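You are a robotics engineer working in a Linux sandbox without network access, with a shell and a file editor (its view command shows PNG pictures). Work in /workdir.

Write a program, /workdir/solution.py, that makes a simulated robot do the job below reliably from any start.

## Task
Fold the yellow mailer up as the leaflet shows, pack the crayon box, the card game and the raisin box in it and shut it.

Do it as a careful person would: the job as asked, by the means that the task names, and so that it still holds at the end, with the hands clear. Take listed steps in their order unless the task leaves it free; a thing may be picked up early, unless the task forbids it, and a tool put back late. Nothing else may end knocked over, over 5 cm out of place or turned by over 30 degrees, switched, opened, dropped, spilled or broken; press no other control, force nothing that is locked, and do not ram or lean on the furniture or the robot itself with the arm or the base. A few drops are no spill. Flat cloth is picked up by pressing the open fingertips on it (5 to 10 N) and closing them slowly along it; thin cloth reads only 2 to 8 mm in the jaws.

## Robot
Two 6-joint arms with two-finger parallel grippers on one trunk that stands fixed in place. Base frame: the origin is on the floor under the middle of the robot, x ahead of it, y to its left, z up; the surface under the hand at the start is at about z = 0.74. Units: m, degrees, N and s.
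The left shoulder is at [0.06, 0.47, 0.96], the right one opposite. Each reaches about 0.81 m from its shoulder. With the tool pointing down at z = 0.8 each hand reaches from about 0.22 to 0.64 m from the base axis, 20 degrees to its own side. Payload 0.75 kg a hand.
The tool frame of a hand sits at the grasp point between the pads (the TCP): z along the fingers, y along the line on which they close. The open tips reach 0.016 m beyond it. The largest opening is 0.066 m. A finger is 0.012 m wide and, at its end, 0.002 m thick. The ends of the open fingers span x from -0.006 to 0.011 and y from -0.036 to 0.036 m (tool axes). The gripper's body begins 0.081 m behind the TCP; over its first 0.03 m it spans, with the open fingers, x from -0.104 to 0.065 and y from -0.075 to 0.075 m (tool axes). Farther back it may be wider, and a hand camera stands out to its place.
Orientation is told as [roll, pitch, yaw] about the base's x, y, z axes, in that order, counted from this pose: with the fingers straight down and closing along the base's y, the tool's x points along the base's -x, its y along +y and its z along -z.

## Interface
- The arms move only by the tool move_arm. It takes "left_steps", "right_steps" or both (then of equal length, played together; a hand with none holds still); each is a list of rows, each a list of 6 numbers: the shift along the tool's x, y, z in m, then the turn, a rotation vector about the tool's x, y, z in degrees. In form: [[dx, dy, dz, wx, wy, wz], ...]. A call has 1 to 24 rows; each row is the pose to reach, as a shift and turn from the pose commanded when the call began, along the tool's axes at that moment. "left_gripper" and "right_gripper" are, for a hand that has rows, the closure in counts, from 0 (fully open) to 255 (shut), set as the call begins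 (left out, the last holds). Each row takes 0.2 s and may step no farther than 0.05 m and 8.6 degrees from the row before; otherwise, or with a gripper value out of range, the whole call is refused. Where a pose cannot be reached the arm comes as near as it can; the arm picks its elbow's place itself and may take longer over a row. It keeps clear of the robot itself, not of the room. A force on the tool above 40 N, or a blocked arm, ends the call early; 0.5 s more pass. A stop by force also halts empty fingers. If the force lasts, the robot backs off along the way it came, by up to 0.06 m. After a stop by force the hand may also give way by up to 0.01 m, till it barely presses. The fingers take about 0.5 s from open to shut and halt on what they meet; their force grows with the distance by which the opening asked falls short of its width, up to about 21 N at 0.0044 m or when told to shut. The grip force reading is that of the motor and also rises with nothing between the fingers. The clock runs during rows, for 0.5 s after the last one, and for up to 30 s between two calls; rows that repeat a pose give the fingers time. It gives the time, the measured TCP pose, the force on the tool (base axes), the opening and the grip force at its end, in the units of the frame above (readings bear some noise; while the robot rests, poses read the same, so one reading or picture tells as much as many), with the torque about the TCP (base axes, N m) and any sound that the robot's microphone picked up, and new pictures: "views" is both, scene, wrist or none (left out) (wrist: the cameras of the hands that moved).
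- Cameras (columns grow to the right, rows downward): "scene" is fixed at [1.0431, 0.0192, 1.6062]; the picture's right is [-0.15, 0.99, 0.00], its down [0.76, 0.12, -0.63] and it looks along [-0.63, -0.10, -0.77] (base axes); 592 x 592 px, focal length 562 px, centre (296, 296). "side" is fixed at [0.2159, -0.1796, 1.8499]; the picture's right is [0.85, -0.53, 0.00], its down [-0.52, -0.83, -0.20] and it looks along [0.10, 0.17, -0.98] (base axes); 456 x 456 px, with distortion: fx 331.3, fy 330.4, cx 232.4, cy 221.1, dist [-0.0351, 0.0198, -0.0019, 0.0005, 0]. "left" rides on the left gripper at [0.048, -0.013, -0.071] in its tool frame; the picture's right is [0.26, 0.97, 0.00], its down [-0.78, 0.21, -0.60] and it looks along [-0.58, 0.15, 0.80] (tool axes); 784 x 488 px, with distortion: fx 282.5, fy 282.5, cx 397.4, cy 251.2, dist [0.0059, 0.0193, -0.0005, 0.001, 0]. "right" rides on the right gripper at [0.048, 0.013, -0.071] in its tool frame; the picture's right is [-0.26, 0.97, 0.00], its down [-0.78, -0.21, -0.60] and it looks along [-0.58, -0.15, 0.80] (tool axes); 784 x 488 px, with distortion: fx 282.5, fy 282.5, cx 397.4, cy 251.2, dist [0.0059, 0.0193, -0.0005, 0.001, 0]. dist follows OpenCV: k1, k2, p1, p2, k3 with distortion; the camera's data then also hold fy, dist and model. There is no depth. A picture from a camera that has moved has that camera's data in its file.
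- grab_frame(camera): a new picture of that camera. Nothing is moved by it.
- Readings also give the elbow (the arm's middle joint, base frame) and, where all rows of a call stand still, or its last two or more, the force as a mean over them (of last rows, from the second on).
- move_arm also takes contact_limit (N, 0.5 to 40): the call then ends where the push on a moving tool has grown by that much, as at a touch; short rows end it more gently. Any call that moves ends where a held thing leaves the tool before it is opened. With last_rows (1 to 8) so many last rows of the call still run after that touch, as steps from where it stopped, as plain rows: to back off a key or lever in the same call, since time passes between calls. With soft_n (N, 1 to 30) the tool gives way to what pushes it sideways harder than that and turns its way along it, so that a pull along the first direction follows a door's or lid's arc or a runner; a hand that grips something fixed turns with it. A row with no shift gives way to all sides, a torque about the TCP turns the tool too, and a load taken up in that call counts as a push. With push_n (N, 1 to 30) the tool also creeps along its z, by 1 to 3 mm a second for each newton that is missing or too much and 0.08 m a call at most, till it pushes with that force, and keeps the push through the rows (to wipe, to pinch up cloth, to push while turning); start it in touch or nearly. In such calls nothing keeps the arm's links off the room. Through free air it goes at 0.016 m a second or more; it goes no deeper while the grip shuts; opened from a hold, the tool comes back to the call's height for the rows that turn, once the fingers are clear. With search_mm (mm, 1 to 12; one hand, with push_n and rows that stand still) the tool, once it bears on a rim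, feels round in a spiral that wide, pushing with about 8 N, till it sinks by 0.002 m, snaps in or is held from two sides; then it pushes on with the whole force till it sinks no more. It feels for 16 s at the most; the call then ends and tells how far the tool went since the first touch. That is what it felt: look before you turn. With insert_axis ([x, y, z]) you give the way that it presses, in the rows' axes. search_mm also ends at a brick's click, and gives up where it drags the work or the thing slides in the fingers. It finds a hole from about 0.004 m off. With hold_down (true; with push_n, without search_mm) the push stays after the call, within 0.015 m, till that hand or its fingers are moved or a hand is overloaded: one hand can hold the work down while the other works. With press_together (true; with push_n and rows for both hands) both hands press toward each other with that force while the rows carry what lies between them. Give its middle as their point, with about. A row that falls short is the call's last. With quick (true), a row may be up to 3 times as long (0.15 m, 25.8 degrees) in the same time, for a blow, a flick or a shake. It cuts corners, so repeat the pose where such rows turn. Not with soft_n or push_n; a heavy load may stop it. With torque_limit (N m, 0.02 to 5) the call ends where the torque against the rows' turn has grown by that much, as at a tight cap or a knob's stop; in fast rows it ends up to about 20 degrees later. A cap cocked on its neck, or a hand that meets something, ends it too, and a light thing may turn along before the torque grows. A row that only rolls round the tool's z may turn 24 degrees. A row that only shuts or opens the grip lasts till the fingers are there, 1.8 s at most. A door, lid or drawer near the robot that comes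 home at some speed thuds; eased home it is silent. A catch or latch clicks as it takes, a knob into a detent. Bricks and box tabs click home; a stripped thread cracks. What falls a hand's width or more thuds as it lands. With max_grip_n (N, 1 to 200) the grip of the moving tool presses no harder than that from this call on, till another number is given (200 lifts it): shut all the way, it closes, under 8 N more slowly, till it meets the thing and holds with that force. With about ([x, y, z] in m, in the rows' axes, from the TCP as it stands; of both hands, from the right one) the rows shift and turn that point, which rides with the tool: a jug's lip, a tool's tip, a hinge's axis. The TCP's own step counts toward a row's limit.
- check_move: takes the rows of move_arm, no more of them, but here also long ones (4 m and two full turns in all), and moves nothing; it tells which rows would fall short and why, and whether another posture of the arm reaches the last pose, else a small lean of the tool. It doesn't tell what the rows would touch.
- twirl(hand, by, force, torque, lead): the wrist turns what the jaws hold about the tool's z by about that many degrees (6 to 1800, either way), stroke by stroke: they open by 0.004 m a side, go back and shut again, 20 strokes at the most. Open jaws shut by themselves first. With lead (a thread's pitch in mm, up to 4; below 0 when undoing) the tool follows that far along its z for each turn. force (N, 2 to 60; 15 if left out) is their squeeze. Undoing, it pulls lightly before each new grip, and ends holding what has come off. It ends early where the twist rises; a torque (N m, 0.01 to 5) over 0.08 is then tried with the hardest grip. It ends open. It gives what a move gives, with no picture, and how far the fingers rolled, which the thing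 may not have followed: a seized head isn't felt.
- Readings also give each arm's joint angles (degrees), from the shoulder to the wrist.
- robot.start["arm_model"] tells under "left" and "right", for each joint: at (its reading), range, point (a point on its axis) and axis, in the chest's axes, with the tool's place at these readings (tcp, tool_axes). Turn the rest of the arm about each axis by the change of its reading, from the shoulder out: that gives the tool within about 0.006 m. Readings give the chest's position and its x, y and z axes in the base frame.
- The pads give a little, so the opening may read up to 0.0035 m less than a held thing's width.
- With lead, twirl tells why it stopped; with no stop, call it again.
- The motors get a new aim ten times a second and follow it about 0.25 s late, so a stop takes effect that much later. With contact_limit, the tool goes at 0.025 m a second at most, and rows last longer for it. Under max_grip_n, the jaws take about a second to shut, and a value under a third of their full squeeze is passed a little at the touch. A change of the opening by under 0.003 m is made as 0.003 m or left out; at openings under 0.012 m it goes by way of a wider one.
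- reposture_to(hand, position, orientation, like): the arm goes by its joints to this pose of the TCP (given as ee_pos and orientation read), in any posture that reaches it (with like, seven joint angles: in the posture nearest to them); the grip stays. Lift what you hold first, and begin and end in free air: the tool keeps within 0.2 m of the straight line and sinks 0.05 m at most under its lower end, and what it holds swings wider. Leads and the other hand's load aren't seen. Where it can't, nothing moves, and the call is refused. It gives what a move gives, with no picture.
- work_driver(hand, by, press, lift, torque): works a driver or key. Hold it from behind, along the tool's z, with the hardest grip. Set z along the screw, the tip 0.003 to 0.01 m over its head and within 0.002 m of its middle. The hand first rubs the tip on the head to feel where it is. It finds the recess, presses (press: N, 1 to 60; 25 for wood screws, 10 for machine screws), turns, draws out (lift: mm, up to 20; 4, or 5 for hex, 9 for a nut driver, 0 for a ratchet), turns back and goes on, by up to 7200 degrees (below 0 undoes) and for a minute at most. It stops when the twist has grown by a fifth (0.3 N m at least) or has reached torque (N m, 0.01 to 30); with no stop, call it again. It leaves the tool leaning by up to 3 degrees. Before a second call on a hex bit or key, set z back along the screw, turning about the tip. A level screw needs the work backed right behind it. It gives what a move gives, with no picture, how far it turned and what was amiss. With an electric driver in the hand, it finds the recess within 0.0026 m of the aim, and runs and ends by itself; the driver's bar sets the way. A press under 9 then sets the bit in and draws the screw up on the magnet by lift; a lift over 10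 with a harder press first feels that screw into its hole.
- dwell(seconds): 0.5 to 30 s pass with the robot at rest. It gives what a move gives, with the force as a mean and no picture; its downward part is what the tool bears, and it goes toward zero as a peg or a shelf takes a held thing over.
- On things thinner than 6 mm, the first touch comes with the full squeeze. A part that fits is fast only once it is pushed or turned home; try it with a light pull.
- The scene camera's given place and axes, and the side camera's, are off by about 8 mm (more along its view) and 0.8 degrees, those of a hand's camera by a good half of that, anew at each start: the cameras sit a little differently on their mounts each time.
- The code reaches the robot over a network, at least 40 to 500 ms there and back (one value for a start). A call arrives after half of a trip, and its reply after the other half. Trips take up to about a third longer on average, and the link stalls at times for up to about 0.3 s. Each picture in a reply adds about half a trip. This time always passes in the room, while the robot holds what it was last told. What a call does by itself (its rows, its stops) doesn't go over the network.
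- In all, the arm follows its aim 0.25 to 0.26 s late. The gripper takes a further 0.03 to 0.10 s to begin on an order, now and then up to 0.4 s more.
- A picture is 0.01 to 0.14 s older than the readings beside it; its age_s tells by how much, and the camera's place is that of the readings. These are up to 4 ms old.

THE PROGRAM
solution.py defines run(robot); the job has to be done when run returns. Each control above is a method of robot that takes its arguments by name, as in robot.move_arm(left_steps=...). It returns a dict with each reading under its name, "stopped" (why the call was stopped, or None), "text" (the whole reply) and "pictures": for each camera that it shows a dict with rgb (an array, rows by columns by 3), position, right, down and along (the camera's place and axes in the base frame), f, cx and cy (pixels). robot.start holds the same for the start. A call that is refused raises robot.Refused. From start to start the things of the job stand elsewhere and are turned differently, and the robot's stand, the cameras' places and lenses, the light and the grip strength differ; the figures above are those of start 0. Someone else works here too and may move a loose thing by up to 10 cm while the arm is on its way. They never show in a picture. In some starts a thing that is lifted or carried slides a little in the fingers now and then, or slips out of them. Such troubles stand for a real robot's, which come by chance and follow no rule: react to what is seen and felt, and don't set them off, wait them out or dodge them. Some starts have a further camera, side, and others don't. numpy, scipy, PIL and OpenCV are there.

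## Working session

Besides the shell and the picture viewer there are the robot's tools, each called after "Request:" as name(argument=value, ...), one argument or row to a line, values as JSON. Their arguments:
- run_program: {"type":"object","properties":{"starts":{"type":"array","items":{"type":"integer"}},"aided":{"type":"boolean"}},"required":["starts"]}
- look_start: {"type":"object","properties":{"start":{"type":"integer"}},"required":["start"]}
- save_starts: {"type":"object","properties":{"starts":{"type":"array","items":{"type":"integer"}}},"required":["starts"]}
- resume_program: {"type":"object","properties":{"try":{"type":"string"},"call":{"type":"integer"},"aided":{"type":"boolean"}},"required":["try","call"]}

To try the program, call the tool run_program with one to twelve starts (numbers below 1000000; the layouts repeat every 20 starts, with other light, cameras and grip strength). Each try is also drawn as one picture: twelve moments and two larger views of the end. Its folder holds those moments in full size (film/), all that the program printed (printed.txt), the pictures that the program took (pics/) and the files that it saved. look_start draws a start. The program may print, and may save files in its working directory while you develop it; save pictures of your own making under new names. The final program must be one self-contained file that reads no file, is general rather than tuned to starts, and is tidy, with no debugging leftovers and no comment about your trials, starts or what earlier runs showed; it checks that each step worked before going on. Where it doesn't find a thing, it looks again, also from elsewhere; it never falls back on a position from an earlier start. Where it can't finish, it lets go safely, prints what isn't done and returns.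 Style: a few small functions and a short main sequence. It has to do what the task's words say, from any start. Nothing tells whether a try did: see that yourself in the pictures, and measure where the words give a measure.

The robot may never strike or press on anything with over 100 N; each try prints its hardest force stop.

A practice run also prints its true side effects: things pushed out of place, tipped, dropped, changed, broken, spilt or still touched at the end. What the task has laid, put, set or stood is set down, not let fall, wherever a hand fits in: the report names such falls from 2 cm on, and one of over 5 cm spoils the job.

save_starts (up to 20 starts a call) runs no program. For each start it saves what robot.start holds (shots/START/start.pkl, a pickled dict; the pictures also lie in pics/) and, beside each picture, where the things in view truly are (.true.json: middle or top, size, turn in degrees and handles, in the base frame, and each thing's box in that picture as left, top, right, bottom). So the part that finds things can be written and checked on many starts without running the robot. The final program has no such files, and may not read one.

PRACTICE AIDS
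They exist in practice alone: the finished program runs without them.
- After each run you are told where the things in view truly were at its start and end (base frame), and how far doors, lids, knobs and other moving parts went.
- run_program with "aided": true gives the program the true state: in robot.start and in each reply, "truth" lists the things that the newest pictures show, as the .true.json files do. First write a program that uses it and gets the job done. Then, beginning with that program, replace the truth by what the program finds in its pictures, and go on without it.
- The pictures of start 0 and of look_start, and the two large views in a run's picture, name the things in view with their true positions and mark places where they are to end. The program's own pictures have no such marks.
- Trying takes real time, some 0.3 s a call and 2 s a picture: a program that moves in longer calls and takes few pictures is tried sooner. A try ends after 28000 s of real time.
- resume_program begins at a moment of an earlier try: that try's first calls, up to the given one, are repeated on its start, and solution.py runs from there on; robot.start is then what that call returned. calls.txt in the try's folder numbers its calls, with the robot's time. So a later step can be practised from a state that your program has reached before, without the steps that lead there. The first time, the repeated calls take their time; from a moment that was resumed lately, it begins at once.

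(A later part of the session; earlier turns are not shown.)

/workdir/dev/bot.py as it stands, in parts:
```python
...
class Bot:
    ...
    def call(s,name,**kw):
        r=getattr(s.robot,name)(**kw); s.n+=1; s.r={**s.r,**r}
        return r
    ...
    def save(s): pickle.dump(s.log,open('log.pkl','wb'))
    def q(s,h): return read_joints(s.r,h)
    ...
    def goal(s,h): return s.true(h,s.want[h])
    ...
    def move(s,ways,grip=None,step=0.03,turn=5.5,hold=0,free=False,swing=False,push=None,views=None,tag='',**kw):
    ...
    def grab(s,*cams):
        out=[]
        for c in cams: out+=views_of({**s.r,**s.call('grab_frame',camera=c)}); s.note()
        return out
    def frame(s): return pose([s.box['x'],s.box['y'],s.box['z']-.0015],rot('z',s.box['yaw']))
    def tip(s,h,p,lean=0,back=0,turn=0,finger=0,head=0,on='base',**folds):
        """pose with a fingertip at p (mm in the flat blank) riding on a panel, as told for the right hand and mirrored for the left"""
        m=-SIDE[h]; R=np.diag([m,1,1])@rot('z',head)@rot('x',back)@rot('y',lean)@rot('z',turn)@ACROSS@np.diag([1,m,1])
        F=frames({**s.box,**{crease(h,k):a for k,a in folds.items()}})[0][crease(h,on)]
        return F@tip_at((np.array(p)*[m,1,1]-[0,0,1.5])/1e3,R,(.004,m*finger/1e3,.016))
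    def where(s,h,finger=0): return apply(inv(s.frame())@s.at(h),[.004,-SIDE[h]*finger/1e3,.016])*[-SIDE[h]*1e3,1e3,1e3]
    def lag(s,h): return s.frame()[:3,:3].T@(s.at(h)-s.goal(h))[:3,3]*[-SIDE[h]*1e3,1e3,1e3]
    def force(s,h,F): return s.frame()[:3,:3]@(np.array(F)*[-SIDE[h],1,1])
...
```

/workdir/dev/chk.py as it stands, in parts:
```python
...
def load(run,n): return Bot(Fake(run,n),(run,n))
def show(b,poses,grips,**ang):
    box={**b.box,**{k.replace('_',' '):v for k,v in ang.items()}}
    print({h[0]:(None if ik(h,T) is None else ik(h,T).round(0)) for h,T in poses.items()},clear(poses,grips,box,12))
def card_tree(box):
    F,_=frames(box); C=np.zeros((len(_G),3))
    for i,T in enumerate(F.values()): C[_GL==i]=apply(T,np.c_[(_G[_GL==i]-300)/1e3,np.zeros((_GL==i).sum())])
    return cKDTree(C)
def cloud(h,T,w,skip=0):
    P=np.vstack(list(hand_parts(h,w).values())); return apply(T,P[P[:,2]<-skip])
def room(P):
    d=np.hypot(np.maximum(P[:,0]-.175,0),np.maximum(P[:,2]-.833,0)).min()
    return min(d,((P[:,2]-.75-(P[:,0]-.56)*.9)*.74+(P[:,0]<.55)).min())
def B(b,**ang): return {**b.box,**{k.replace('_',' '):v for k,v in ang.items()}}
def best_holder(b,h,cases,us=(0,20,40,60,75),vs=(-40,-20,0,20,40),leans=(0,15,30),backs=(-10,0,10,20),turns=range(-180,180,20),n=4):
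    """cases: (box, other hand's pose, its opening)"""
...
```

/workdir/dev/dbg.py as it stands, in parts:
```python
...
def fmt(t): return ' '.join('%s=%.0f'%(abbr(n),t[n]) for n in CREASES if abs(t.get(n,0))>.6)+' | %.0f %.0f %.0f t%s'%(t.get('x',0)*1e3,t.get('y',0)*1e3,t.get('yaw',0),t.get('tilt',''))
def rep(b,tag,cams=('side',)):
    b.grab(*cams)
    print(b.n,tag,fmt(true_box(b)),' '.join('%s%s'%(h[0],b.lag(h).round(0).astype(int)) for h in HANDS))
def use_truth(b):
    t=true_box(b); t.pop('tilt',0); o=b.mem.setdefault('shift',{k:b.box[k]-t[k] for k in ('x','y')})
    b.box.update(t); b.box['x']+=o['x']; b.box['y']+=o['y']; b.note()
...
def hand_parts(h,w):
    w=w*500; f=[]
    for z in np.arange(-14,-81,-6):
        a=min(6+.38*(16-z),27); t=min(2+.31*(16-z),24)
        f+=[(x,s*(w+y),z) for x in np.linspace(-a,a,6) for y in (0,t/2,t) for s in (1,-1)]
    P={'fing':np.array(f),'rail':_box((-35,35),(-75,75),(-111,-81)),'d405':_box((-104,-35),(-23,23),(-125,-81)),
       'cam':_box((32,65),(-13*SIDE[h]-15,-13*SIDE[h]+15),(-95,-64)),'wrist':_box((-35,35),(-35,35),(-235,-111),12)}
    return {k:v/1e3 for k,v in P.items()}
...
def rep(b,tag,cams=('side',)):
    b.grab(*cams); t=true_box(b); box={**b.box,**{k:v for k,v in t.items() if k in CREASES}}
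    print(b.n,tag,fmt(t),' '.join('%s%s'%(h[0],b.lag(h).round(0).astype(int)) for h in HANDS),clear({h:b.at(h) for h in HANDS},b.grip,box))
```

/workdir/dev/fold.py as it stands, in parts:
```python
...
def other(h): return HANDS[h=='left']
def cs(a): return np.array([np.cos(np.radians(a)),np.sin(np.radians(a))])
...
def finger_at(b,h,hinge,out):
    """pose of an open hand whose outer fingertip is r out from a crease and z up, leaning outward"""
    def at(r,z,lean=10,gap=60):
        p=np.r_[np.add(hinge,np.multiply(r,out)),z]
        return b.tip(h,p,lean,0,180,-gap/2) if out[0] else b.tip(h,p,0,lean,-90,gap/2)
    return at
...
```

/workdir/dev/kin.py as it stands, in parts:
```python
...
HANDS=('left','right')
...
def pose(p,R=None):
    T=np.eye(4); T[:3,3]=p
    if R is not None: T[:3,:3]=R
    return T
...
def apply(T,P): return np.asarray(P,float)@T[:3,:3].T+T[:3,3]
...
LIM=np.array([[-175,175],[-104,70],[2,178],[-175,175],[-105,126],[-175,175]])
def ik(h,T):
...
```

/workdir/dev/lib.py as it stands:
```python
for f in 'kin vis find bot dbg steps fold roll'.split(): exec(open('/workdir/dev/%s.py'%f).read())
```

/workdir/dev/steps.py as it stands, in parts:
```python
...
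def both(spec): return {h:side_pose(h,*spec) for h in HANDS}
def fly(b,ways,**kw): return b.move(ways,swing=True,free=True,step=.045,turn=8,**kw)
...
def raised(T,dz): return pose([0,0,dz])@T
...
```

```bash
cd /workdir/dev; cat > t.py <<'E'
exec(open('chk.py').read())
b=load('027_start16',105); b.box.update(x=.40,y=0,yaw=-90); b.box.update({'back':33,'left back ear':86,'right back ear':86}); print(fmt(b.box))
h,k='right','left'
print('front deep')
for hold_ in ((30,22,20,0,100),(45,22,20,0,100),(55,20,15,-5,100)):
  H=b.tip(k,(*hold_[:2],3),*hold_[2:]); print(hold_)
  at=finger_at(b,h,(20,-56.5),(0,-1)); show(b,{h:at(71,0),k:H},{h:.06,k:0}); show(b,{h:at(43,48),k:H},{h:.06,k:0},front=48)
  for a in (60,120,170):
    p=np.r_[60,-56.5-46*cs(a)[0],46*cs(a)[1]+3]
    show(b,{h:b.tip(h,p,20,15,-90,15),k:H},{h:.03,k:0},front=a)
print('twist')
for h in HANDS:
  k=other(h)
  for hold_ in ((55,10,15,-5,100),(50,20,15,-10,-120)):
    H=b.tip(k,(*hold_[:2],3),*hold_[2:]); print(h,hold_)
    for tn in (-90,90):
      for a in (0,80,120,155):
        show(b,{h:b.tip(h,(131,-56.5-44,1.5),0,90,tn,on='front_ear',front_ear=a,front=85),k:H},{h:.003,k:0},front=85,**{h+'_front_ear':a})
E
python3 t.py
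```

```text
front=1 back=33 LBE=86 RBE=86 | 400 0 -90 t
front deep
(30, 22, 20, 0, 100)
{'r': array([ 66.,  45.,  81., -12.,  51., -17.]), 'l': array([ -45.,   49.,   76.,  -21.,   43., -111.])} hands:28
{'r': array([ 63.,  42.,  76., -10.,  58., -22.]), 'l': array([ -45.,   49.,   76.,  -21.,   43., -111.])} hands:26
{'r': array([ 57.,  28., 107.,  -3.,  20., -33.]), 'l': array([ -45.,   49.,   76.,  -21.,   43., -111.])} 
{'r': array([ 52.,  32., 100.,   3.,  23., -43.]), 'l': array([ -45.,   49.,   76.,  -21.,   43., -111.])} 
{'r': array([ 49.,  38.,  96.,   6.,  21., -48.]), 'l': array([ -45.,   49.,   76.,  -21.,   43., -111.])} hands:24
(45, 22, 20, 0, 100)
{'r': array([ 66.,  45.,  81., -12.,  51., -17.]), 'l': array([ -44.,   47.,   79.,  -22.,   42., -109.])} 
{'r': array([ 63.,  42.,  76., -10.,  58., -22.]), 'l': array([ -44.,   47.,   79.,  -22.,   42., -109.])} hands:25
{'r': array([ 57.,  28., 107.,  -3.,  20., -33.]), 'l': array([ -44.,   47.,   79.,  -22.,   42., -109.])} 
{'r': array([ 52.,  32., 100.,   3.,  23., -43.]), 'l': array([ -44.,   47.,   79.,  -22.,   42., -109.])} 
{'r': array([ 49.,  38.,  96.,   6.,  21., -48.]), 'l': array([ -44.,   47.,   79.,  -22.,   42., -109.])} 
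(55, 20, 15, -5, 100)
{'r': array([ 66.,  45.,  81., -12.,  51., -17.]), 'l': array([ -43.,   49.,   73.,  -18.,   52., -113.])} l.fing~LBE:1
{'r': array([ 63.,  42.,  76., -10.,  58., -22.]), 'l': array([ -43.,   49.,   73.,  -18.,   52., -113.])} l.fing~LBE:1 hands:23
{'r': array([ 57.,  28., 107.,  -3.,  20., -33.]), 'l': array([ -43.,   49.,   73.,  -18.,   52., -113.])} l.fing~LBE:1
{'r': array([ 52.,  32., 100.,   3.,  23., -43.]), 'l': array([ -43.,   49.,   73.,  -18.,   52., -113.])} l.fing~LBE:1
{'r': array([ 49.,  38.,  96.,   6.,  21., -48.]), 'l': array([ -43.,   49.,   73.,  -18.,   52., -113.])} l.fing~LBE:1
twist
left (55, 10, 15, -5, 100)
{'l': array([-53.,  30., 100.,   5.,  47.,  34.]), 'r': array([ 44.,  48.,  76.,  18.,  51., 113.])} r.fing~RBE:3
{'l': array([-52.,  35.,  89.,   5.,  53., 116.]), 'r': array([ 44.,  48.,  76.,  18.,  51., 113.])} r.fing~RBE:3
{'l': array([-54.,  38.,  84.,   5.,  55., 154.]), 'r': array([ 44.,  48.,  76.,  18.,  51., 113.])} r.fing~RBE:3
{'l': array([ -56.,   38.,   83.,    5.,   56., -174.]), 'r': array([ 44.,  48.,  76.,  18.,  51., 113.])} r.fing~RBE:3
{'l': array([ -52.,   29.,  102.,    5.,   47., -146.]), 'r': array([ 44.,  48.,  76.,  18.,  51., 113.])} r.fing~RBE:3
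{'l': array([-51.,  36.,  87.,   5.,  54., -64.]), 'r': array([ 44.,  48.,  76.,  18.,  51., 113.])} r.fing~RBE:3
{'l': array([-53.,  39.,  82.,   5.,  56., -26.]), 'r': array([ 44.,  48.,  76.,  18.,  51., 113.])} r.fing~RBE:3
{'l': array([-56.,  40.,  81.,   5.,  57.,   6.]), 'r': array([ 44.,  48.,  76.,  18.,  51., 113.])} r.fing~RBE:3 hands:23
left (50, 20, 15, -10, -120)
{'l': array([-53.,  30., 100.,   5.,  47.,  34.]), 'r': array([ 43.,  54.,  64.,  20.,  60., -26.])} 
{'l': array([-52.,  35.,  89.,   5.,  53., 116.]), 'r': array([ 43.,  54.,  64.,  20.,  60., -26.])} 
{'l': array([-54.,  38.,  84.,   5.,  55., 154.]), 'r': array([ 43.,  54.,  64.,  20.,  60., -26.])} 
{'l': array([ -56.,   38.,   83.,    5.,   56., -174.]), 'r': array([ 43.,  54.,  64.,  20.,  60., -26.])} hands:23
{'l': array([ -52.,   29.,  102.,    5.,   47., -146.]), 'r': array([ 43.,  54.,  64.,  20.,  60., -26.])} 
{'l': array([-51.,  36.,  87.,   5.,  54., -64.]), 'r': array([ 43.,  54.,  64.,  20.,  60., -26.])} 
{'l': array([-53.,  39.,  82.,   5.,  56., -26.]), 'r': array([ 43.,  54.,  64.,  20.,  60., -26.])} hands:24
{'l': array([-56.,  40.,  81.,   5.,  57.,   6.]), 'r': array([ 43.,  54.,  64.,  20.,  60., -26.])} hands:3
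right (55, 10, 15, -5, 100)
{'r': array([ 53.,  30., 100.,  -5.,  47., -34.]), 'l': array([ -44.,   48.,   76.,  -18.,   51., -113.])} l.fing~LBE:3
{'r': array([  52.,   35.,   89.,   -5.,   53., -116.]), 'l': array([ -44.,   48.,   76.,  -18.,   51., -113.])} l.fing~LBE:3
{'r': array([  54.,   38.,   84.,   -5.,   55., -154.]), 'l': array([ -44.,   48.,   76.,  -18.,   51., -113.])} l.fing~LBE:3
{'r': array([ 56.,  38.,  83.,  -5.,  56., 174.]), 'l': array([ -44.,   48.,   76.,  -18.,   51., -113.])} l.fing~LBE:3
{'r': array([ 52.,  29., 102.,  -5.,  47., 146.]), 'l': array([ -44.,   48.,   76.,  -18.,   51., -113.])} l.fing~LBE:3
{'r': array([51., 36., 87., -5., 54., 64.]), 'l': array([ -44.,   48.,   76.,  -18.,   51., -113.])} l.fing~LBE:3
{'r': array([53., 39., 82., -5., 56., 26.]), 'l': array([ -44.,   48.,   76.,  -18.,   51., -113.])} l.fing~LBE:3
{'r': array([56., 40., 81., -5., 57., -6.]), 'l': array([ -44.,   48.,   76.,  -18.,   51., -113.])} l.fing~LBE:3 hands:23
right (50, 20, 15, -10, -120)
{'r': array([ 53.,  30., 100.,  -5.,  47., -34.]), 'l': array([-43.,  54.,  64., -20.,  60.,  26.])} 
{'r': array([  52.,   35.,   89.,   -5.,   53., -116.]), 'l': array([-43.,  54.,  64., -20.,  60.,  26.])} 
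{'r': array([  54.,   38.,   84.,   -5.,   55., -154.]), 'l': array([-43.,  54.,  64., -20.,  60.,  26.])} 
{'r': array([ 56.,  38.,  83.,  -5.,  56., 174.]), 'l': array([-43.,  54.,  64., -20.,  60.,  26.])} hands:23
{'r': array([ 52.,  29., 102.,  -5.,  47., 146.]), 'l': array([-43.,  54.,  64., -20.,  60.,  26.])} 
{'r': array([51., 36., 87., -5., 54., 64.]), 'l': array([-43.,  54.,  64., -20.,  60.,  26.])} 
{'r': array([53., 39., 82., -5., 56., 26.]), 'l': array([-43.,  54.,  64., -20.,  60.,  26.])} hands:24
{'r': array([56., 40., 81., -5., 57., -6.]), 'l': array([-43.,  54.,  64., -20.,  60.,  26.])} hands:3
```

```bash
cd /workdir/dev; cat > fold.py <<'E'
PRESS=11
def other(h): return HANDS[h=='left']
def cs(a): return np.array([np.cos(np.radians(a)),np.sin(np.radians(a))])
def hold(b,h,u,v,lean=15,back=0,turn=0):
    T=b.tip(h,(u,v,3),lean,back,turn)
    fly(b,{h:raised(T,.12)},grip={h:0})
    b.move({h:[raised(T,.02),raised(T,.005),raised(T,-.0015)]},hold=1)
    b.move({h:b.at(h)},hold=1,push={h:(0,0,-PRESS)})
def let_go(b,h,dz=.05): b.move({h:[b.at(h),raised(b.at(h),dz)]},step=.02)
def work(b,h,path,force=(0,0,0),**kw):
    """moves one hand with this push, which the holding hand answers"""
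    k=other(h); F=b.force(h,force)
    return b.move({h:path,k:b.goal(k)},push={h:F,k:(-F[0],-F[1],-PRESS)},**kw)
def finger_at(b,h,hinge,out,gap=60,side=0):
    """pose of an open hand whose outer fingertip is r out from a crease and z up, leaning outward"""
    def at(r,z,lean=10):
        p=np.r_[np.add(hinge,np.multiply(r,out)),z]
        return b.tip(h,p,lean,0,180,-gap/2) if out[0] else b.tip(h,p,side,lean,-90,gap/2)
    return at
def pry(b,h,hinge,out,length):
    """starts a flat flap by the friction of one finger on its edge"""
    at=finger_at(b,h,hinge,out); inward=-np.r_[out,0]
    fly(b,{h:at(length+7,100)},grip={h:.06}); b.move({h:at(length+7,15)},free=True)
    b.move({h:at(length+7,-1.5)},step=.012,hold=1)
    z=b.lag(h)[2]-1.5; arc=lambda *angles:[at(*(length*cs(a)+[0,z])) for a in angles]
    work(b,h,arc(0),4.5*inward-[0,0,3],step=.004,hold=1)
    work(b,h,arc(8,16,24),4.5*inward,step=.01)
    work(b,h,arc(36,48),2*inward,step=.015); rep(b,'  pried')
    work(b,h,at(length+14,length*cs(48)[1]),step=.015)
def swing(b,h,hinge,out,length,start,end,force,lean=25,bend=0,over=18,wait=0,gap=60,side=0):
    """turns a started flap on, with its edge lying on the leaning finger"""
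    at=finger_at(b,h,hinge,out,gap,side); over=min(over,(length*cs(start)[1]-2)/cs(lean)[0])
    tip=lambda a:length*cs(a)-over*cs(max(90-lean,a+bend))+1.5*cs(a-90)+[0,1.5]
    b.move({h:[at(length+bend+8,30,lean),at(length+bend+4,3,lean)]},grip={h:gap/1e3},step=.02)
    b.move({h:at(*tip(start),lean)},step=.008,hold=1)
    for part in np.array_split(np.arange(end,start,-12)[::-1],3):
        a=part[-1]; work(b,h,[at(*tip(a),lean) for a in part],force*np.r_[-cs(a)[1]*np.array(out),cs(a)[0]],step=.012,hold=1); rep(b,'  swung%d'%a)
    if wait: b.call('dwell',seconds=wait)
    work(b,h,[at(*tip(a),lean) for a in np.arange(end-12,end/2-22,-12)],step=.006)
    let_go(b,h,.06)
def ear_grip(b,h,wall,ear,slant,finger=0,at=(129,86)): return b.tip(h,(*at,1.5),90,0,0,finger,slant,'back_ear',back_wall=wall,back_ear=ear)
def pinch(b,h):
    b.move({},grip={h:0},hold=2); print('pinch',b.r[h+'_width'],b.r[h+'_finger_force'])
def fold_front(b,h):
    pry(b,h,(20,-56.5),(0,-1),64.5); rep(b,'rest'); use_truth(b)
    swing(b,h,(60,-56.5),(0,-1),64.5,b.box['front'],172,2.5,15,wait=3,gap=30,side=20)
def fold_front_ear(b,h,end=152,wait=30):
    at=lambda a,wall=85:b.tip(h,(131,-100,1.5),0,90,90,on='front_ear',front_ear=a,front=wall)
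    T=at(b.box[h+' front ear'],b.box['front'])
    fly(b,{h:raised(T,.07)},grip={h:.04}); b.move({h:T},step=.02); pinch(b,h)
    b.move({h:[at(a) for a in np.linspace(b.box[h+' front ear'],end,9)]},turn=8,hold=1); rep(b,'  twisted')
    if wait: b.call('dwell',seconds=wait)
    b.move({h:[at(a) for a in np.linspace(end,88,5)]},turn=8,hold=1); rep(b,'  88')
    b.move({},grip={h:.03},hold=2); let_go(b,h,.06)
def fold_side(b,h):
    pry(b,h,(166.7,0),(1,0),66); rep(b,'rest'); use_truth(b)
    swing(b,h,(98.3,0),(1,0),123,11,100,.6,35,17,20)
def fold_back_ear(b,h):
    pry(b,h,(94.8,85),(1,0),52.2); rep(b,'rest'); use_truth(b)
    swing(b,h,(94.8,85),(1,0),52.2,b.box[h+' back ear'],166,1.5,25,over=14)
def raise_back(b,h,far):
    """turns the back wall up by its ear and, half way, slides the box out from the robot"""
    k=other(h); crank=lambda *angles:[ear_grip(b,h,a,83,43) for a in angles]
    fly(b,{h:crank(0)[0]@pose([0,0,-.06])},grip={h:.04})
    b.move({h:crank(0)},step=.015,hold=1); pinch(b,h)
    b.move({h:crank(14,28,42,55)},step=.01); rep(b,'55')
    shift=pose(b.frame()[:3,1]*far); b.box['x']+=shift[0,3]; b.box['y']+=shift[1,3]
    b.move({h:crank(55),k:shift@b.at(k)},step=.015,hold=1,push={k:b.force(k,(0,2,-3))}); rep(b,'slid'); use_truth(b)
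    b.move({h:crank(68,80,90),k:b.at(k)},step=.01,hold=1,push={k:(0,0,-8)}); rep(b,'92')
    b.call('dwell',seconds=30)
    b.move({h:crank(75,55,42)},step=.012)
    b.move({},grip={h:.03},hold=2)
    b.move({h:b.at(h)@pose([0,0,-.05])})
HIGH=(.36,-.2,.96,80,25,75)
def peek(b,tag):
    fly(b,both(HIGH),hold=1); rep(b,tag,('side','scene','left','right')); use_truth(b)
E
cat > e1.py <<'E'
def run(robot):
    b=Bot(robot,('011_start16',40))
    try:
        b.grab('side'); use_truth(b)
        for h in HANDS:
            hold(b,other(h),72,0,10,0,100); b.grab('side'); use_truth(b)
            fold_back_ear(b,h); let_go(b,other(h)); peek(b,'ear')
        hold(b,'left',60,8,0,20,-110); raise_back(b,'right',.1); let_go(b,'left',.1); peek(b,'back')
        hold(b,'left',40,22,20,0,100); fold_front(b,'right'); rep(b,'front'); use_truth(b)
        for h in HANDS[::-1]:
            fold_front_ear(b,h); let_go(b,other(h),.12); peek(b,'front ear')
            if h=='right': hold(b,'right',45,15,20,0,100)
    finally: b.save()
E
./mk e1.py
```

```text
(no output)
```

Request:
resume_program(
  try="011_start16",
  call=40,
  aided=true,
)

```text
start 16: the program crashed; ended at 164 s after 62 calls; force stops 0; side effects: parcel is still touched; picture: runs/032_start16/film.png
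truly, at the start (base frame, m): yellow mailer middle [0.35, 0.145, 0.741], turned 146.0 degrees; crayon box middle [0.357, 0.363, 0.748], turned -25.0 degrees; yellow mailer inside top [0.348, 0.142, 0.743], turned 146.0 degrees; card game middle [0.551, -0.341, 0.749], turned -67.0 degrees; raisin box middle [0.368, -0.368, 0.749], turned 21.0 degrees; yellow mailer front wall middle [0.4, 0.219, 0.741], turned to 0.0 degrees (shut 90.0, open 0.0); yellow mailer left lid wing middle [0.344, -0.064, 0.741], turned to 0.0 degrees (shut 90.0, open 0.0); yellow mailer right front ear middle [0.299, 0.284, 0.741], turned to -0.0 degrees (shut 90.0, open 0.0); yellow mailer right outer wall middle [0.241, 0.218, 0.741], turned to -0.0 degrees (shut 90.0, open 0.0); yellow mailer left front ear middle [0.499, 0.151, 0.741], turned to -0.0 degrees (shut 90.0, open 0.0); yellow mailer back wall middle [0.301, 0.071, 0.741], turned to -0.0 degrees (shut 90.0, open 0.0); yellow mailer tuck flap middle [0.206, -0.072, 0.741], turned to -0.0 degrees (shut 90.0, open 0.0); yellow mailer left outer wall middle [0.459, 0.072, 0.741], turned to -0.0 degrees (shut 90.0, open 0.0); yellow mailer right wall top middle [0.211, 0.238, 0.741], turned to -0.0 degrees (shut 90.0, open 0.0); yellow mailer lid middle [0.252, -0.002, 0.741], turned to -0.0 degrees (shut 90.0, open 0.0); yellow mailer right back ear middle [0.202, 0.139, 0.741], turned to 0.0 degrees (shut 90.0, open 0.0)
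truly, at the end (base frame, m): yellow mailer middle [0.303, 0.003, 0.741], turned -92.0 degrees; crayon box middle [0.357, 0.363, 0.748], turned -25.0 degrees; yellow mailer inside top [0.307, 0.003, 0.743], turned -92.0 degrees; card game middle [0.551, -0.341, 0.749], turned -67.0 degrees; raisin box middle [0.368, -0.368, 0.749], turned 21.0 degrees; yellow mailer left outer wall middle [0.309, 0.134, 0.742], turned to 0.0 degrees (shut 90.0, open 0.0); yellow mailer left back ear middle [0.395, 0.095, 0.767], turned to 89.3 degrees (shut 90.0, open 0.0); yellow mailer back wall middle [0.392, -0.001, 0.742], turned to 0.0 degrees (shut 90.0, open 0.0); yellow mailer front wall middle [0.214, 0.007, 0.742], turned to 0.0 degrees (shut 90.0, open 0.0); yellow mailer left front ear middle [0.221, 0.127, 0.742], turned to 0.1 degrees (shut 90.0, open 0.0); yellow mailer left wall top middle [0.31, 0.17, 0.742], turned to 0.2 degrees (shut 90.0, open 0.0); yellow mailer left inner wall middle [0.312, 0.205, 0.742], turned to 0.0 degrees (shut 90.0, open 0.0); yellow mailer right back ear middle [0.387, -0.096, 0.767], turned to 89.4 degrees (shut 90.0, open 0.0); yellow mailer lid middle [0.479, -0.004, 0.742], turned to -0.0 degrees (shut 90.0, open 0.0); yellow mailer left lid wing middle [0.484, 0.107, 0.742], turned to 0.0 degrees (shut 90.0, open 0.0); yellow mailer right outer wall middle [0.297, -0.128, 0.742], turned to 0.0 degrees (shut 90.0, open 0.0)
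truly, parts that move: yellow mailer front wall turns from 90 (shut) to 0 (open) degrees: 0 at the start, 0 to 0 on the way, 0 at the end; yellow mailer left lid wing turns from 90 (shut) to 0 (open) degrees: 0 at the start, 0 to 0 on the way, 0 at the end; yellow mailer right front ear turns from 90 (shut) to 0 (open) degrees: -0 at the start, -0 to -0 on the way, 0 at the end; yellow mailer right outer wall turns from 90 (shut) to 0 (open) degrees: -0 at the start, -0 to -0 on the way, 0 at the end; yellow mailer left front ear turns from 90 (shut) to 0 (open) degrees: -0 at the start, -0 to 0.1 on the way, 0.1 at the end; yellow mailer back wall turns from 90 (shut) to 0 (open) degrees: -0 at the start, -0 to -0 on the way, 0 at the end; yellow mailer tuck flap turns from 90 (shut) to 0 (open) degrees: -0 at the start, -0 to -0 on the way, -0 at the end; yellow mailer left outer wall turns from 90 (shut) to 0 (open) degrees: -0 at the start, -0 to -0 on the way, 0 at the end
52   pried LBE=50 | 306 3 -93 t0 l[0 4 2] r[ 0 -1  0] 
54 rest LBE=21 | 306 2 -93 t0 l[-1  2 -1] r[ 1 -1  0] 
58   swung70 LBE=77 | 305 1 -93 t0 l[-4  1  3] r[ 2 -1  0] 
60   swung118 LBE=120 | 305 1 -93 t0 l[-1  1  0] r[ 2 -1  0] 
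62   swung166 LBE=170 | 305 1 -93 t0 l[ 1  0 -1] r[ 2 -1  0] 
70 ear LBE=89 | 305 0 -93 t0 l[ 0  2 -2] r[1 1 0] 
81   pried LBE=89 RBE=52 | 305 1 -92 t0 l[ 1 -1  0] r[-1  4  3] 
83 rest LBE=89 RBE=22 | 304 2 -92 t0 l[ 2 -2  0] r[-1  1  1] 
87   swung70 LBE=89 RBE=82 | 304 2 -92 t0 l[ 2 -2  0] r[-5  0  5] 
89   swung118 LBE=89 RBE=122 | 304 2 -92 t0 l[ 2 -2  0] r[-1 -1  0] 
91   swung166 LBE=89 RBE=170 | 304 2 -92 t0 l[ 2 -2  0] r[ 1 -1 -2] 
99 ear LBE=89 RBE=89 | 304 3 -93 t0 l[ 0 -1  0] r[ 1  1 -2] 
Traceback (most recent call last):
  File "solution.py", line 526, in run
    hold(b,'left',60,8,0,20,-110); raise_back(b,'right',.1); let_go(b,'left',.1); peek(b,'back')
                                   ~~~~~~~~~~^^^^^^^^^^^^^^
  File "solution.py", line 472, in raise_back
    fly(b,{h:crank(0)[0]@pose([0,0,-.06])},grip={h:.04})
    ~~~^^^^^^^^^^^^^^^^^^^^^^^^^^^^^^^^^^^^^^^^^^^^^^^^^
  File "solution.py", line 366, in fly
    def fly(b,ways,**kw): return b.move(ways,swing=True,free=True,step=.045,turn=8,**kw)
                                 ~~~~~~^^^^^^^^^^^^^^^^^^^^^^^^^^^^^^^^^^^^^^^^^^^^^^^^^
  File "solution.py", line 257, in move
    if swing: n=max([n]+[int(np.abs(s.solve(h,to[h])-path[h][-1]).max()/turn)+1 for h in ways])
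                                    ~~~~~~~^^^^^^^^^
  File "solution.py", line 245, in solve
    if q is None or np.any(q-off<LIM[:,0]+2) or np.any(q-off>LIM[:,1]-2): raise Trouble('the %s hand cannot reach %s %s'%(h,T[:3,3],q))
                                                                          ^^^^^^^^^^^^^^^^^^^^^^^^^^^^^^^^^^^^^^^^^^^^^^^^^^^^^^^^^^^^^
<run_path>.Trouble: the right hand cannot reach [ 0.4325 -0.1108  0.8328] None
```

```bash
cd /workdir/dev; python3 - <<'E'
s=open('fold.py').read()
s=s.replace("""    fly(b,{h:crank(0)[0]@pose([0,0,-.06])},grip={h:.04})
""","""    fly(b,{h:raised(ear_grip(b,h,0,83,25),.05)},grip={h:.04})
""")
open('fold.py','w').write(s)
s=open('e1.py').read()
s=s.replace("('011_start16',40)","('032_start16',102)").replace("""        b.grab('side'); use_truth(b)
        for h in HANDS:
            hold(b,other(h),72,0,10,0,100); b.grab('side'); use_truth(b)
            fold_back_ear(b,h); let_go(b,other(h)); peek(b,'ear')
        hold(b,'left',60,8,0,20,-110); """,'        ')
open('e1.py','w').write(s)
E
tail -3 ../runs/032_start16/calls.txt | cut -c1-100; ./mk e1.py
```

```text
100 160.2 s move_arm
101 162.5 s move_arm
102 163.5 s move_arm
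```

Request:
resume_program(
  try="032_start16",
  call=102,
  aided=true,
)

```text
start 16: the program crashed; ended at 180 s after 8 calls; force stops 1, the hardest at 41 N; side effects: parcel is still touched; parcel right back ear is still touched; picture: runs/033_start16/film.png
truly, at the start (base frame, m): yellow mailer middle [0.35, 0.145, 0.741], turned 146.0 degrees; crayon box middle [0.357, 0.363, 0.748], turned -25.0 degrees; yellow mailer inside top [0.348, 0.142, 0.743], turned 146.0 degrees; card game middle [0.551, -0.341, 0.749], turned -67.0 degrees; raisin box middle [0.368, -0.368, 0.749], turned 21.0 degrees; yellow mailer front wall middle [0.4, 0.219, 0.741], turned to 0.0 degrees (shut 90.0, open 0.0); yellow mailer left lid wing middle [0.344, -0.064, 0.741], turned to 0.0 degrees (shut 90.0, open 0.0); yellow mailer right front ear middle [0.299, 0.284, 0.741], turned to -0.0 degrees (shut 90.0, open 0.0); yellow mailer right outer wall middle [0.241, 0.218, 0.741], turned to -0.0 degrees (shut 90.0, open 0.0); yellow mailer left front ear middle [0.499, 0.151, 0.741], turned to -0.0 degrees (shut 90.0, open 0.0); yellow mailer back wall middle [0.301, 0.071, 0.741], turned to -0.0 degrees (shut 90.0, open 0.0); yellow mailer tuck flap middle [0.206, -0.072, 0.741], turned to -0.0 degrees (shut 90.0, open 0.0); yellow mailer left outer wall middle [0.459, 0.072, 0.741], turned to -0.0 degrees (shut 90.0, open 0.0); yellow mailer right wall top middle [0.211, 0.238, 0.741], turned to -0.0 degrees (shut 90.0, open 0.0); yellow mailer lid middle [0.252, -0.002, 0.741], turned to -0.0 degrees (shut 90.0, open 0.0); yellow mailer right back ear middle [0.202, 0.139, 0.741], turned to 0.0 degrees (shut 90.0, open 0.0)
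truly, at the end (base frame, m): yellow mailer middle [0.381, -0.005, 0.752], turned -99.0 degrees; crayon box middle [0.357, 0.363, 0.748], turned -25.0 degrees; card game middle [0.551, -0.341, 0.749], turned -67.0 degrees; raisin box middle [0.368, -0.368, 0.749], turned 21.0 degrees; yellow mailer right back ear middle [0.448, -0.117, 0.791], turned to 69.4 degrees (shut 90.0, open 0.0); yellow mailer left outer wall middle [0.4, 0.124, 0.741], turned to 5.9 degrees (shut 90.0, open 0.0); yellow mailer left back ear middle [0.477, 0.079, 0.772], turned to 89.2 degrees (shut 90.0, open 0.0); yellow mailer right outer wall middle [0.361, -0.134, 0.765], turned to -0.0 degrees (shut 90.0, open 0.0); yellow mailer back wall middle [0.469, -0.018, 0.757], turned to 10.2 degrees (shut 90.0, open 0.0); yellow mailer right lid wing middle [0.537, -0.139, 0.784], turned to 0.0 degrees (shut 90.0, open 0.0); yellow mailer right wall top middle [0.356, -0.17, 0.769], turned to 0.1 degrees (shut 90.0, open 0.0); yellow mailer front wall middle [0.293, 0.008, 0.752], turned to 0.0 degrees (shut 90.0, open 0.0); yellow mailer left wall top middle [0.406, 0.159, 0.742], turned to 0.2 degrees (shut 90.0, open 0.0); yellow mailer left front ear middle [0.312, 0.126, 0.742], turned to 5.5 degrees (shut 90.0, open 0.0); yellow mailer right inner wall middle [0.351, -0.204, 0.772], turned to 0.0 degrees (shut 90.0, open 0.0); yellow mailer left inner wall middle [0.411, 0.194, 0.742], turned to 0.0 degrees (shut 90.0, open 0.0)
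truly, parts that move: yellow mailer front wall turns from 90 (shut) to 0 (open) degrees: 0 at the start, 0 to 0 on the way, 0 at the end; yellow mailer left lid wing turns from 90 (shut) to 0 (open) degrees: 0 at the start, 0 to 0 on the way, 0 at the end; yellow mailer right front ear turns from 90 (shut) to 0 (open) degrees: -0 at the start, -0 to -0 on the way, 0 at the end; yellow mailer right outer wall turns from 90 (shut) to 0 (open) degrees: -0 at the start, -0 to -0 on the way, -0 at the end; yellow mailer left front ear turns from 90 (shut) to 0 (open) degrees: -0 at the start, -0 to 5.5 on the way, 5.5 at the end; yellow mailer back wall turns from 90 (shut) to 0 (open) degrees: -0 at the start, -0 to 35.9 on the way, 10.2 at the end; yellow mailer tuck flap turns from 90 (shut) to 0 (open) degrees: -0 at the start, -0 to -0 on the way, -0 at the end; yellow mailer left outer wall turns from 90 (shut) to 0 (open) degrees: -0 at the start, -0 to 5.9 on the way, 5.9 at the end
pinch 0.002 32.5
107 55 back=36 LBE=89 RBE=83 | 300 2 -93 t0 l[ 0 -4  0] r[ 3 11  4] hands:3
109 slid back=34 LBE=89 RBE=84 | 392 -5 -93 t0 l[ 0 -3 -1] r[3 6 3] hands:3
TEXT 110 stopped in row 9 (right hand): the force on the tool passed its limit at 41 N (the readings are from after the stop) (hand on the other arm); the commanded pose is now the measured one []
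Traceback (most recent call last):
  File "solution.py", line 522, in run
    raise_back(b,'right',.1); let_go(b,'left',.1); peek(b,'back')
    ~~~~~~~~~~^^^^^^^^^^^^^^
  File "solution.py", line 477, in raise_back
    b.move({h:crank(68,80,90),k:b.at(k)},step=.01,hold=1,push={k:(0,0,-8)}); rep(b,'92')
    ~~~~~~^^^^^^^^^^^^^^^^^^^^^^^^^^^^^^^^^^^^^^^^^^^^^^^^^^^^^^^^^^^^^^^^^
  File "solution.py", line 286, in move
    s.note(tag); raise Trouble('a move was stopped: %s'%r['stopped'])
                 ^^^^^^^^^^^^^^^^^^^^^^^^^^^^^^^^^^^^^^^^^^^^^^^^^^^^
<run_path>.Trouble: a move was stopped: stopped in row 9 (right hand): the force on the tool passed its limit at 41 N (the readings are from after the stop) (hand on the other arm); the commanded pose is now the measured one
```

```bash
cd /workdir/dev; cat > t.py <<'E'
exec(open('chk.py').read())
b=load('032_start16',99); print(fmt(b.box))
h,k='right','left'
for phi,sl in ((83,43),(78,43),(83,50)):
  for x in (.30,.40):
    b.box.update(x=x,y=0,yaw=-90); cases=[]
    for a in ((0,20,40,55) if x<.35 else (55,70,90)):
        cases.append((B(b,back=a,right_back_ear=phi),ear_grip(b,h,a,phi,sl),.003))
    print(phi,sl,x,[None if ik(h,c[1]) is None else ik(h,c[1]).round(0)[2] for c in cases])
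    best_holder(b,k,cases,us=(20,40,60,70),vs=(-45,-30,-15,0),leans=(0,15,30),backs=(0,10,20),n=4)
E
time python3 t.py
```

```text
LBE=89 RBE=89 | 303 2 -93 t
83 43 0.3 [np.float64(40.0), np.float64(70.0), np.float64(90.0), np.float64(102.0)]
(60, -15, 0, 0, 80) [32. 32. 35.] [ -61.   39.   91.    0.   49. -161.]
(60, 0, 15, 10, -160) [42. 33. 35.] [-60.  34. 106.   2.  23. -40.]
(70, -15, 0, 0, 80) [32. 31. 44.] [ -60.   38.   94.    0.   48. -160.]
(60, -15, 15, 10, -180) [32. 32. 41.] [-61.  33. 108.   4.  22. -63.]
83 43 0.4 [np.float64(84.0), np.float64(97.0), np.float64(107.0)]
(70, -45, 15, 10, -40) [64. 39. 42.] [-54.  36. 101.  -3.  25.  90.]
(60, -45, 15, 20, 120) [68. 39. 48.] [ -57.   36.  104.   26.   18. -138.]
(70, -45, 15, 20, 120) [68. 39. inf] [ -56.   35.  106.   27.   17. -138.]
(70, -45, 15, 10, -20) [53. 37. 41.] [-54.  36. 101.  -3.  25. 110.]
78 43 0.3 [np.float64(46.0), np.float64(74.0), np.float64(94.0), np.float64(105.0)]
(40, 0, 15, 20, 160) [35. 35. 37.] [ -65.   35.  106.   34.   20. -113.]
(40, 0, 0, 0, 80) [46. 31. 32.] [ -61.   43.   84.    0.   53. -161.]
(40, -15, 0, 0, 80) [32. 32. 31.] [ -62.   42.   86.    0.   52. -162.]
(60, -15, 0, 0, 80) [32. 32. 46.] [ -61.   39.   91.    0.   49. -161.]
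78 43 0.4 [np.float64(87.0), np.float64(100.0), np.float64(110.0)]
(60, -45, 15, 10, -40) [64. 39. 40.] [-54.  37.  98.  -2.  26.  89.]
(70, -45, 15, 10, -40) [64. 39. 50.] [-54.  36. 101.  -3.  25.  90.]
(70, -45, 0, 20, 100) [64. 40. 38.] [ -61.   40.   94.   28.   40. -161.]
(60, -45, 15, 20, 120) [68. 39. inf] [ -57.   36.  104.   26.   18. -138.]
83 50 0.3 [np.float64(18.0), np.float64(62.0), np.float64(85.0), np.float64(97.0)]
(60, -15, 0, 0, 80) [32. 32. 37.] [ -61.   39.   91.    0.   49. -161.]
(60, 0, 15, 10, -160) [42. 33. 37.] [-60.  34. 106.   2.  23. -40.]
(70, -15, 0, 0, 80) [32. 31. 45.] [ -60.   38.   94.    0.   48. -160.]
(60, -15, 15, 10, -180) [32. 32. 43.] [-61.  33. 108.   4.  22. -63.]
83 50 0.4 [np.float64(77.0), np.float64(92.0), np.float64(104.0)]
(70, -45, 15, 10, -40) [64. 39. 42.] [-54.  36. 101.  -3.  25.  90.]
(60, -45, 15, 20, 120) [68. 39. 48.] [ -57.   36.  104.   26.   18. -138.]
(70, -45, 15, 20, 120) [68. 39. inf] [ -56.   35.  106.   27.   17. -138.]
(70, -45, 15, 10, -20) [53. 37. 41.] [-54.  36. 101.  -3.  25. 110.]
real	0m56.097s
user	0m55.263s
sys	0m0.152s
```

```bash
cd /workdir/dev; cat > t.py <<'E'
exec(open('chk.py').read())
b=load('032_start16',99); h,k='right','left'
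def score(b,k,hp,cases):
    out=[]
    P0=np.vstack(list(hand_parts(k,0).values())); P0=P0[P0[:,2]<-.02][::2]
    for box,T,w in cases:
        b.box=box; H=b.tip(k,(*hp[:2],3),*hp[2:]); q=ik(k,H)
        if q is None or (q<LIM[:,0]+12).any() or (q>LIM[:,1]-12).any() or q[4]<15: return None
        P=apply(H,P0); out.append((room(P)*1e3,box['_tree'].query(P,distance_upper_bound=.04)[0].min()*1e3,box['_oth'].query(P,distance_upper_bound=.06)[0].min()*1e3-10))
    return np.min(out,0)
cases=[]
for x,a in ((.3,0),(.3,30),(.3,55),(.4,55),(.4,72),(.4,90)):
    b.box.update(x=x,y=0,yaw=-90); box=B(b,back=a,right_back_ear=82); T=ear_grip(b,h,a,82,43)
    box['_tree']=card_tree(box); box['_oth']=cKDTree(cloud(h,T,.003)); cases.append((box,T,.003))
res=[]
for u in (60,70):
 for v in (-30,-20,-10):
  for l in (0,10,20):
   for kk in (0,10,20):
    for t in list(range(-180,-130,15))+list(range(75,180,15)):
        s=score(b,k,(u,v,l,kk,t),cases)
        if s is not None: res.append((s.min(),(u,v,l,kk,t),s.round()))
res.sort(key=lambda x:-x[0])
for r in res[:8]: print(r[1:])
E
time python3 t.py
```

```text
((60, -20, 10, 10, 90), array([13., 20., 40.]))
((70, -20, 10, 10, 90), array([13., 20., inf]))
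((70, -30, 0, 0, 90), array([26., 12., 32.]))
((60, -30, 0, 0, 90), array([26., 12., 22.]))
((60, -30, 10, 0, 90), array([22., 12., 41.]))
((70, -30, 20, 0, 90), array([20., 12., inf]))
((70, -30, 10, 0, 90), array([22., 12., inf]))
((60, -30, 20, 0, 90), array([20., 12., inf]))
real	0m6.639s
user	0m6.553s
sys	0m0.100s
```

```bash
cd /workdir/dev; cat >> t.py <<'E'
for hp in ((68,-15,5,10,90),(68,-15,0,10,90),(68,-12,5,12,90),(68,-18,0,8,90)): print(hp,score(b,k,hp,cases))
E
python3 t.py | tail -4
python3 - <<'E'
s=open('e1.py').read()
s=s.replace("('032_start16',102)","('032_start16',99)").replace("        raise_back","        hold(b,'left',68,-14,2,10,90); raise_back")
open('e1.py','w').write(s)
s=open('fold.py').read()
s=s.replace("ear_grip(b,h,a,83,43)","ear_grip(b,h,a,82,43)")
open('fold.py','w').write(s)
E
./mk e1.py
```

```text
(68, -15, 5, 10, 90) [17.611  15.5734 39.2207]
(68, -15, 0, 10, 90) None
(68, -12, 5, 12, 90) None
(68, -18, 0, 8, 90) [18.5239 15.2062 29.9088]
```

Request:
resume_program(
  try="032_start16",
  call=99,
  aided=true,
)

```text
start 16: the program crashed; ended at 246 s after 36 calls; force stops 0; side effects: parcel is still touched; picture: runs/034_start16/film.png
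truly, at the start (base frame, m): yellow mailer middle [0.35, 0.145, 0.741], turned 146.0 degrees; crayon box middle [0.357, 0.363, 0.748], turned -25.0 degrees; yellow mailer inside top [0.348, 0.142, 0.743], turned 146.0 degrees; card game middle [0.551, -0.341, 0.749], turned -67.0 degrees; raisin box middle [0.368, -0.368, 0.749], turned 21.0 degrees; yellow mailer front wall middle [0.4, 0.219, 0.741], turned to 0.0 degrees (shut 90.0, open 0.0); yellow mailer left lid wing middle [0.344, -0.064, 0.741], turned to 0.0 degrees (shut 90.0, open 0.0); yellow mailer right front ear middle [0.299, 0.284, 0.741], turned to -0.0 degrees (shut 90.0, open 0.0); yellow mailer right outer wall middle [0.241, 0.218, 0.741], turned to -0.0 degrees (shut 90.0, open 0.0); yellow mailer left front ear middle [0.499, 0.151, 0.741], turned to -0.0 degrees (shut 90.0, open 0.0); yellow mailer back wall middle [0.301, 0.071, 0.741], turned to -0.0 degrees (shut 90.0, open 0.0); yellow mailer tuck flap middle [0.206, -0.072, 0.741], turned to -0.0 degrees (shut 90.0, open 0.0); yellow mailer left outer wall middle [0.459, 0.072, 0.741], turned to -0.0 degrees (shut 90.0, open 0.0); yellow mailer right wall top middle [0.211, 0.238, 0.741], turned to -0.0 degrees (shut 90.0, open 0.0); yellow mailer lid middle [0.252, -0.002, 0.741], turned to -0.0 degrees (shut 90.0, open 0.0); yellow mailer right back ear middle [0.202, 0.139, 0.741], turned to 0.0 degrees (shut 90.0, open 0.0)
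truly, at the end (base frame, m): yellow mailer middle [0.378, 0.005, 0.741], turned -92.0 degrees; crayon box middle [0.357, 0.363, 0.748], turned -25.0 degrees; yellow mailer inside top [0.382, 0.005, 0.743], turned -92.0 degrees; card game middle [0.551, -0.341, 0.749], turned -67.0 degrees; raisin box middle [0.368, -0.368, 0.749], turned 21.0 degrees; yellow mailer front wall middle [0.289, 0.008, 0.742], turned to 0.0 degrees (shut 90.0, open 0.0); yellow mailer left back ear middle [0.458, 0.097, 0.776], turned to 88.3 degrees (shut 90.0, open 0.0); yellow mailer back wall middle [0.465, 0.001, 0.753], turned to 21.4 degrees (shut 90.0, open 0.0); yellow mailer right front ear middle [0.285, -0.112, 0.742], turned to 0.0 degrees (shut 90.0, open 0.0); yellow mailer left outer wall middle [0.383, 0.136, 0.742], turned to 0.1 degrees (shut 90.0, open 0.0); yellow mailer left wall top middle [0.384, 0.171, 0.742], turned to 0.2 degrees (shut 90.0, open 0.0); yellow mailer left front ear middle [0.295, 0.128, 0.742], turned to 1.2 degrees (shut 90.0, open 0.0); yellow mailer right outer wall middle [0.373, -0.126, 0.742], turned to 0.0 degrees (shut 90.0, open 0.0); yellow mailer right back ear middle [0.45, -0.097, 0.776], turned to 81.9 degrees (shut 90.0, open 0.0); yellow mailer left inner wall middle [0.386, 0.207, 0.742], turned to 0.0 degrees (shut 90.0, open 0.0); yellow mailer lid middle [0.546, -0.002, 0.785], turned to -0.3 degrees (shut 90.0, open 0.0)
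truly, parts that move: yellow mailer front wall turns from 90 (shut) to 0 (open) degrees: 0 at the start, 0 to 0 on the way, 0 at the end; yellow mailer left lid wing turns from 90 (shut) to 0 (open) degrees: 0 at the start, 0 to 0 on the way, 0 at the end; yellow mailer right front ear turns from 90 (shut) to 0 (open) degrees: -0 at the start, -0 to -0 on the way, 0 at the end; yellow mailer right outer wall turns from 90 (shut) to 0 (open) degrees: -0 at the start, -0 to 0.1 on the way, 0 at the end; yellow mailer left front ear turns from 90 (shut) to 0 (open) degrees: -0 at the start, -0 to 1.3 on the way, 1.2 at the end; yellow mailer back wall turns from 90 (shut) to 0 (open) degrees: -0 at the start, -0 to 59 on the way, 21.4 at the end; yellow mailer tuck flap turns from 90 (shut) to 0 (open) degrees: -0 at the start, -0 to -0 on the way, -0 at the end; yellow mailer left outer wall turns from 90 (shut) to 0 (open) degrees: -0 at the start, -0 to 1.3 on the way, 0.1 at the end
pinch 0.002 33.5
107 55 back=53 LBE=89 RBE=83 | 304 4 -92 t0 l[ 1 -1  0] r[-1  0  2] 
109 slid back=38 LBE=89 RBE=84 | 384 1 -90 t0 l[ 6  8 -1] r[-5 -3  3] 
111 92 back=59 LBE=88 RBE=83 | 381 1 -92 t0 l[ 0 -3  0] r[ 1 14 14] l.fing~LBE:3
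122 back LFE=1 LBE=88 RBE=82 | 375 2 -94 t0 l[-1  1  1] r[ 0  2 -1] 
132   pried back=21 LFE=1 LBE=88 RBE=82 | 378 5 -92 t0 l[ 4 -5  0] r[ 4 14  1] hands:22
134 rest back=21 LFE=1 LBE=88 RBE=82 | 378 5 -92 t0 l[ 4 -5  0] r[-2  1  0] 
TEXT 135 None ["right hand out of reach, approached as far as the arm can: row 5 (row 5: the arm would meet the robot's body; short by 0.011 m and 0.0 degrees)"]
Traceback (most recent call last):
  File "solution.py", line 523, in run
    hold(b,'left',40,22,20,0,100); fold_front(b,'right'); rep(b,'front'); use_truth(b)
                                   ~~~~~~~~~~^^^^^^^^^^^
  File "solution.py", line 454, in fold_front
    swing(b,h,(60,-56.5),(0,-1),64.5,b.box['front'],172,2.5,15,wait=3,gap=30,side=20)
    ~~~~~^^^^^^^^^^^^^^^^^^^^^^^^^^^^^^^^^^^^^^^^^^^^^^^^^^^^^^^^^^^^^^^^^^^^^^^^^^^^
  File "solution.py", line 442, in swing
    b.move({h:[at(length+bend+8,30,lean),at(length+bend+4,3,lean)]},grip={h:gap/1e3},step=.02)
    ~~~~~~^^^^^^^^^^^^^^^^^^^^^^^^^^^^^^^^^^^^^^^^^^^^^^^^^^^^^^^^^^^^^^^^^^^^^^^^^^^^^^^^^^^^
  File "solution.py", line 286, in move
    s.note(tag); raise Trouble('a move was stopped: %s'%r['stopped'])
                 ^^^^^^^^^^^^^^^^^^^^^^^^^^^^^^^^^^^^^^^^^^^^^^^^^^^^
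<run_path>.Trouble: a move was stopped: None
```

```bash
cd /workdir/dev; cat > t.py <<'E'
exec(open('chk.py').read())
import sys
for run,ns in (('034_start16',range(126,134)),('029_start16',range(109,120))):
  for n in ns:
    b=load(run,n); print(n,b.where('right',30).round(1),b.lag('right').round(1),np.array(b.r['right_contact_force']),'|',b.where('left').round(1),fmt(b.box)[-16:])
E
python3 t.py; ./mont 4 .6 ../runs/034_start16/film/*.png >/dev/null 2>&1; ls ../runs/034_start16/pics | head -40
```

```text
126 [  21.2 -130.6  101. ] [ 0.8 -2.6  1. ] [ -3.7 -10.8   0.7] | [38.  21.6  6.5] 82 | 374 1 -94 t
127 [  20.6 -126.1   16.1] [0.7 1.8 1.2] [1.8 1.  2.8] | [38.  21.6  6.5] 82 | 374 1 -94 t
128 [  21.7 -126.9    2. ] [1.5 1.  3.5] [-1.5 -3.9 11.3] | [38.1 21.6  6.4] 82 | 374 1 -94 t
129 [  22.7 -117.7    2. ] [1.3 2.4 0.8] [-11.7  -7.    8.1] | [40.6 18.8  6.9] 82 | 374 1 -94 t
130 [ 29.9 -78.3  30.5] [ 9.9 35.9  3.7] [ 2.9  4.5 -4. ] | [40.7 17.7  6.7] 82 | 374 1 -94 t
131 [ 23.8 -84.9  50.4] [ 3.6 14.1  1.2] [ 0.6  0.8 -6.1] | [40.8 17.8  6.5] 82 | 374 1 -94 t
132 [ 23.8 -84.9  50.4] [ 3.6 14.1  1.2] [ 0.6  0.8 -6.1] | [40.8 17.8  6.5] 82 | 374 1 -94 t
133 [  17.5 -134.2   47.7] [-2.4  0.6  0. ] [ 3.6 10.7 -4.5] | [40.8 17.8  6.2] 82 | 374 1 -94 t
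109 [166.9 -39.5 215.6] [ 1.   1.1 -2.1] [ 7.3  4.7 -0.1] | [34.6  8.2  7.1] 3 | 403 -3 -93 t
110 [  20.6 -129.1  101.7] [ 0.1 -1.3  1.9] [-4.5 -9.9  0.2] | [35.1  8.   7. ] 3 | 403 -3 -93 t
111 [  20.  -124.9   17.2] [0.2 3.1 2.3] [-0.1  0.8  3.3] | [35.2  8.   7. ] 3 | 403 -3 -93 t
112 [  20.1 -126.     1.8] [0.1 1.9 3.5] [-0.4 -0.8 11.7] | [35.   8.1  6.9] 3 | 403 -3 -93 t
113 [  20.4 -121.5    2. ] [-1.1 -1.4  0.8] [-12.8  -5.2  10.3] | [36.7  5.4  7.3] 3 | 403 -3 -93 t
114 [  20.4 -121.5    2. ] [-1.1 -1.4  0.8] [-12.8  -5.2  10.3] | [36.7  5.4  7.3] 3 | 403 -3 -93 t
115 [  25.7 -112.8   20.3] [ 3.7  1.7 -7.3] [-8.4 -0.6 -8.1] | [37.9  5.   7.1] 3 | 403 -3 -93 t
116 [  25.7 -112.8   20.3] [ 3.7  1.7 -7.3] [-8.4 -0.6 -8.1] | [37.9  5.   7.1] 3 | 403 -3 -93 t
117 [  25.2 -101.3   42.4] [ 3.7 -2.1 -7.3] [-5.6 -2.9 -7.4] | [38.   5.   6.8] 3 | 403 -3 -93 t
118 [  25.2 -101.3   42.4] [ 3.7 -2.1 -7.3] [-5.6 -2.9 -7.4] | [38.   5.   6.8] 3 | 403 -3 -93 t
119 [  18.7 -135.1   46.5] [-1.5 -0.3 -1.3] [ 3.7 12.7 -3.9] | [38.   5.   6.7] 3 | 403 -3 -93 t
124_right.json
124_right.png
134_side.json
134_side.png
136_side.json
136_side.png
139_side.json
139_side.png
149_side.json
149_side.png
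150_scene.json
150_scene.png
151_left.json
151_left.png
152_right.json
152_right.png
163_side.json
163_side.png
165_side.json
165_side.png
```

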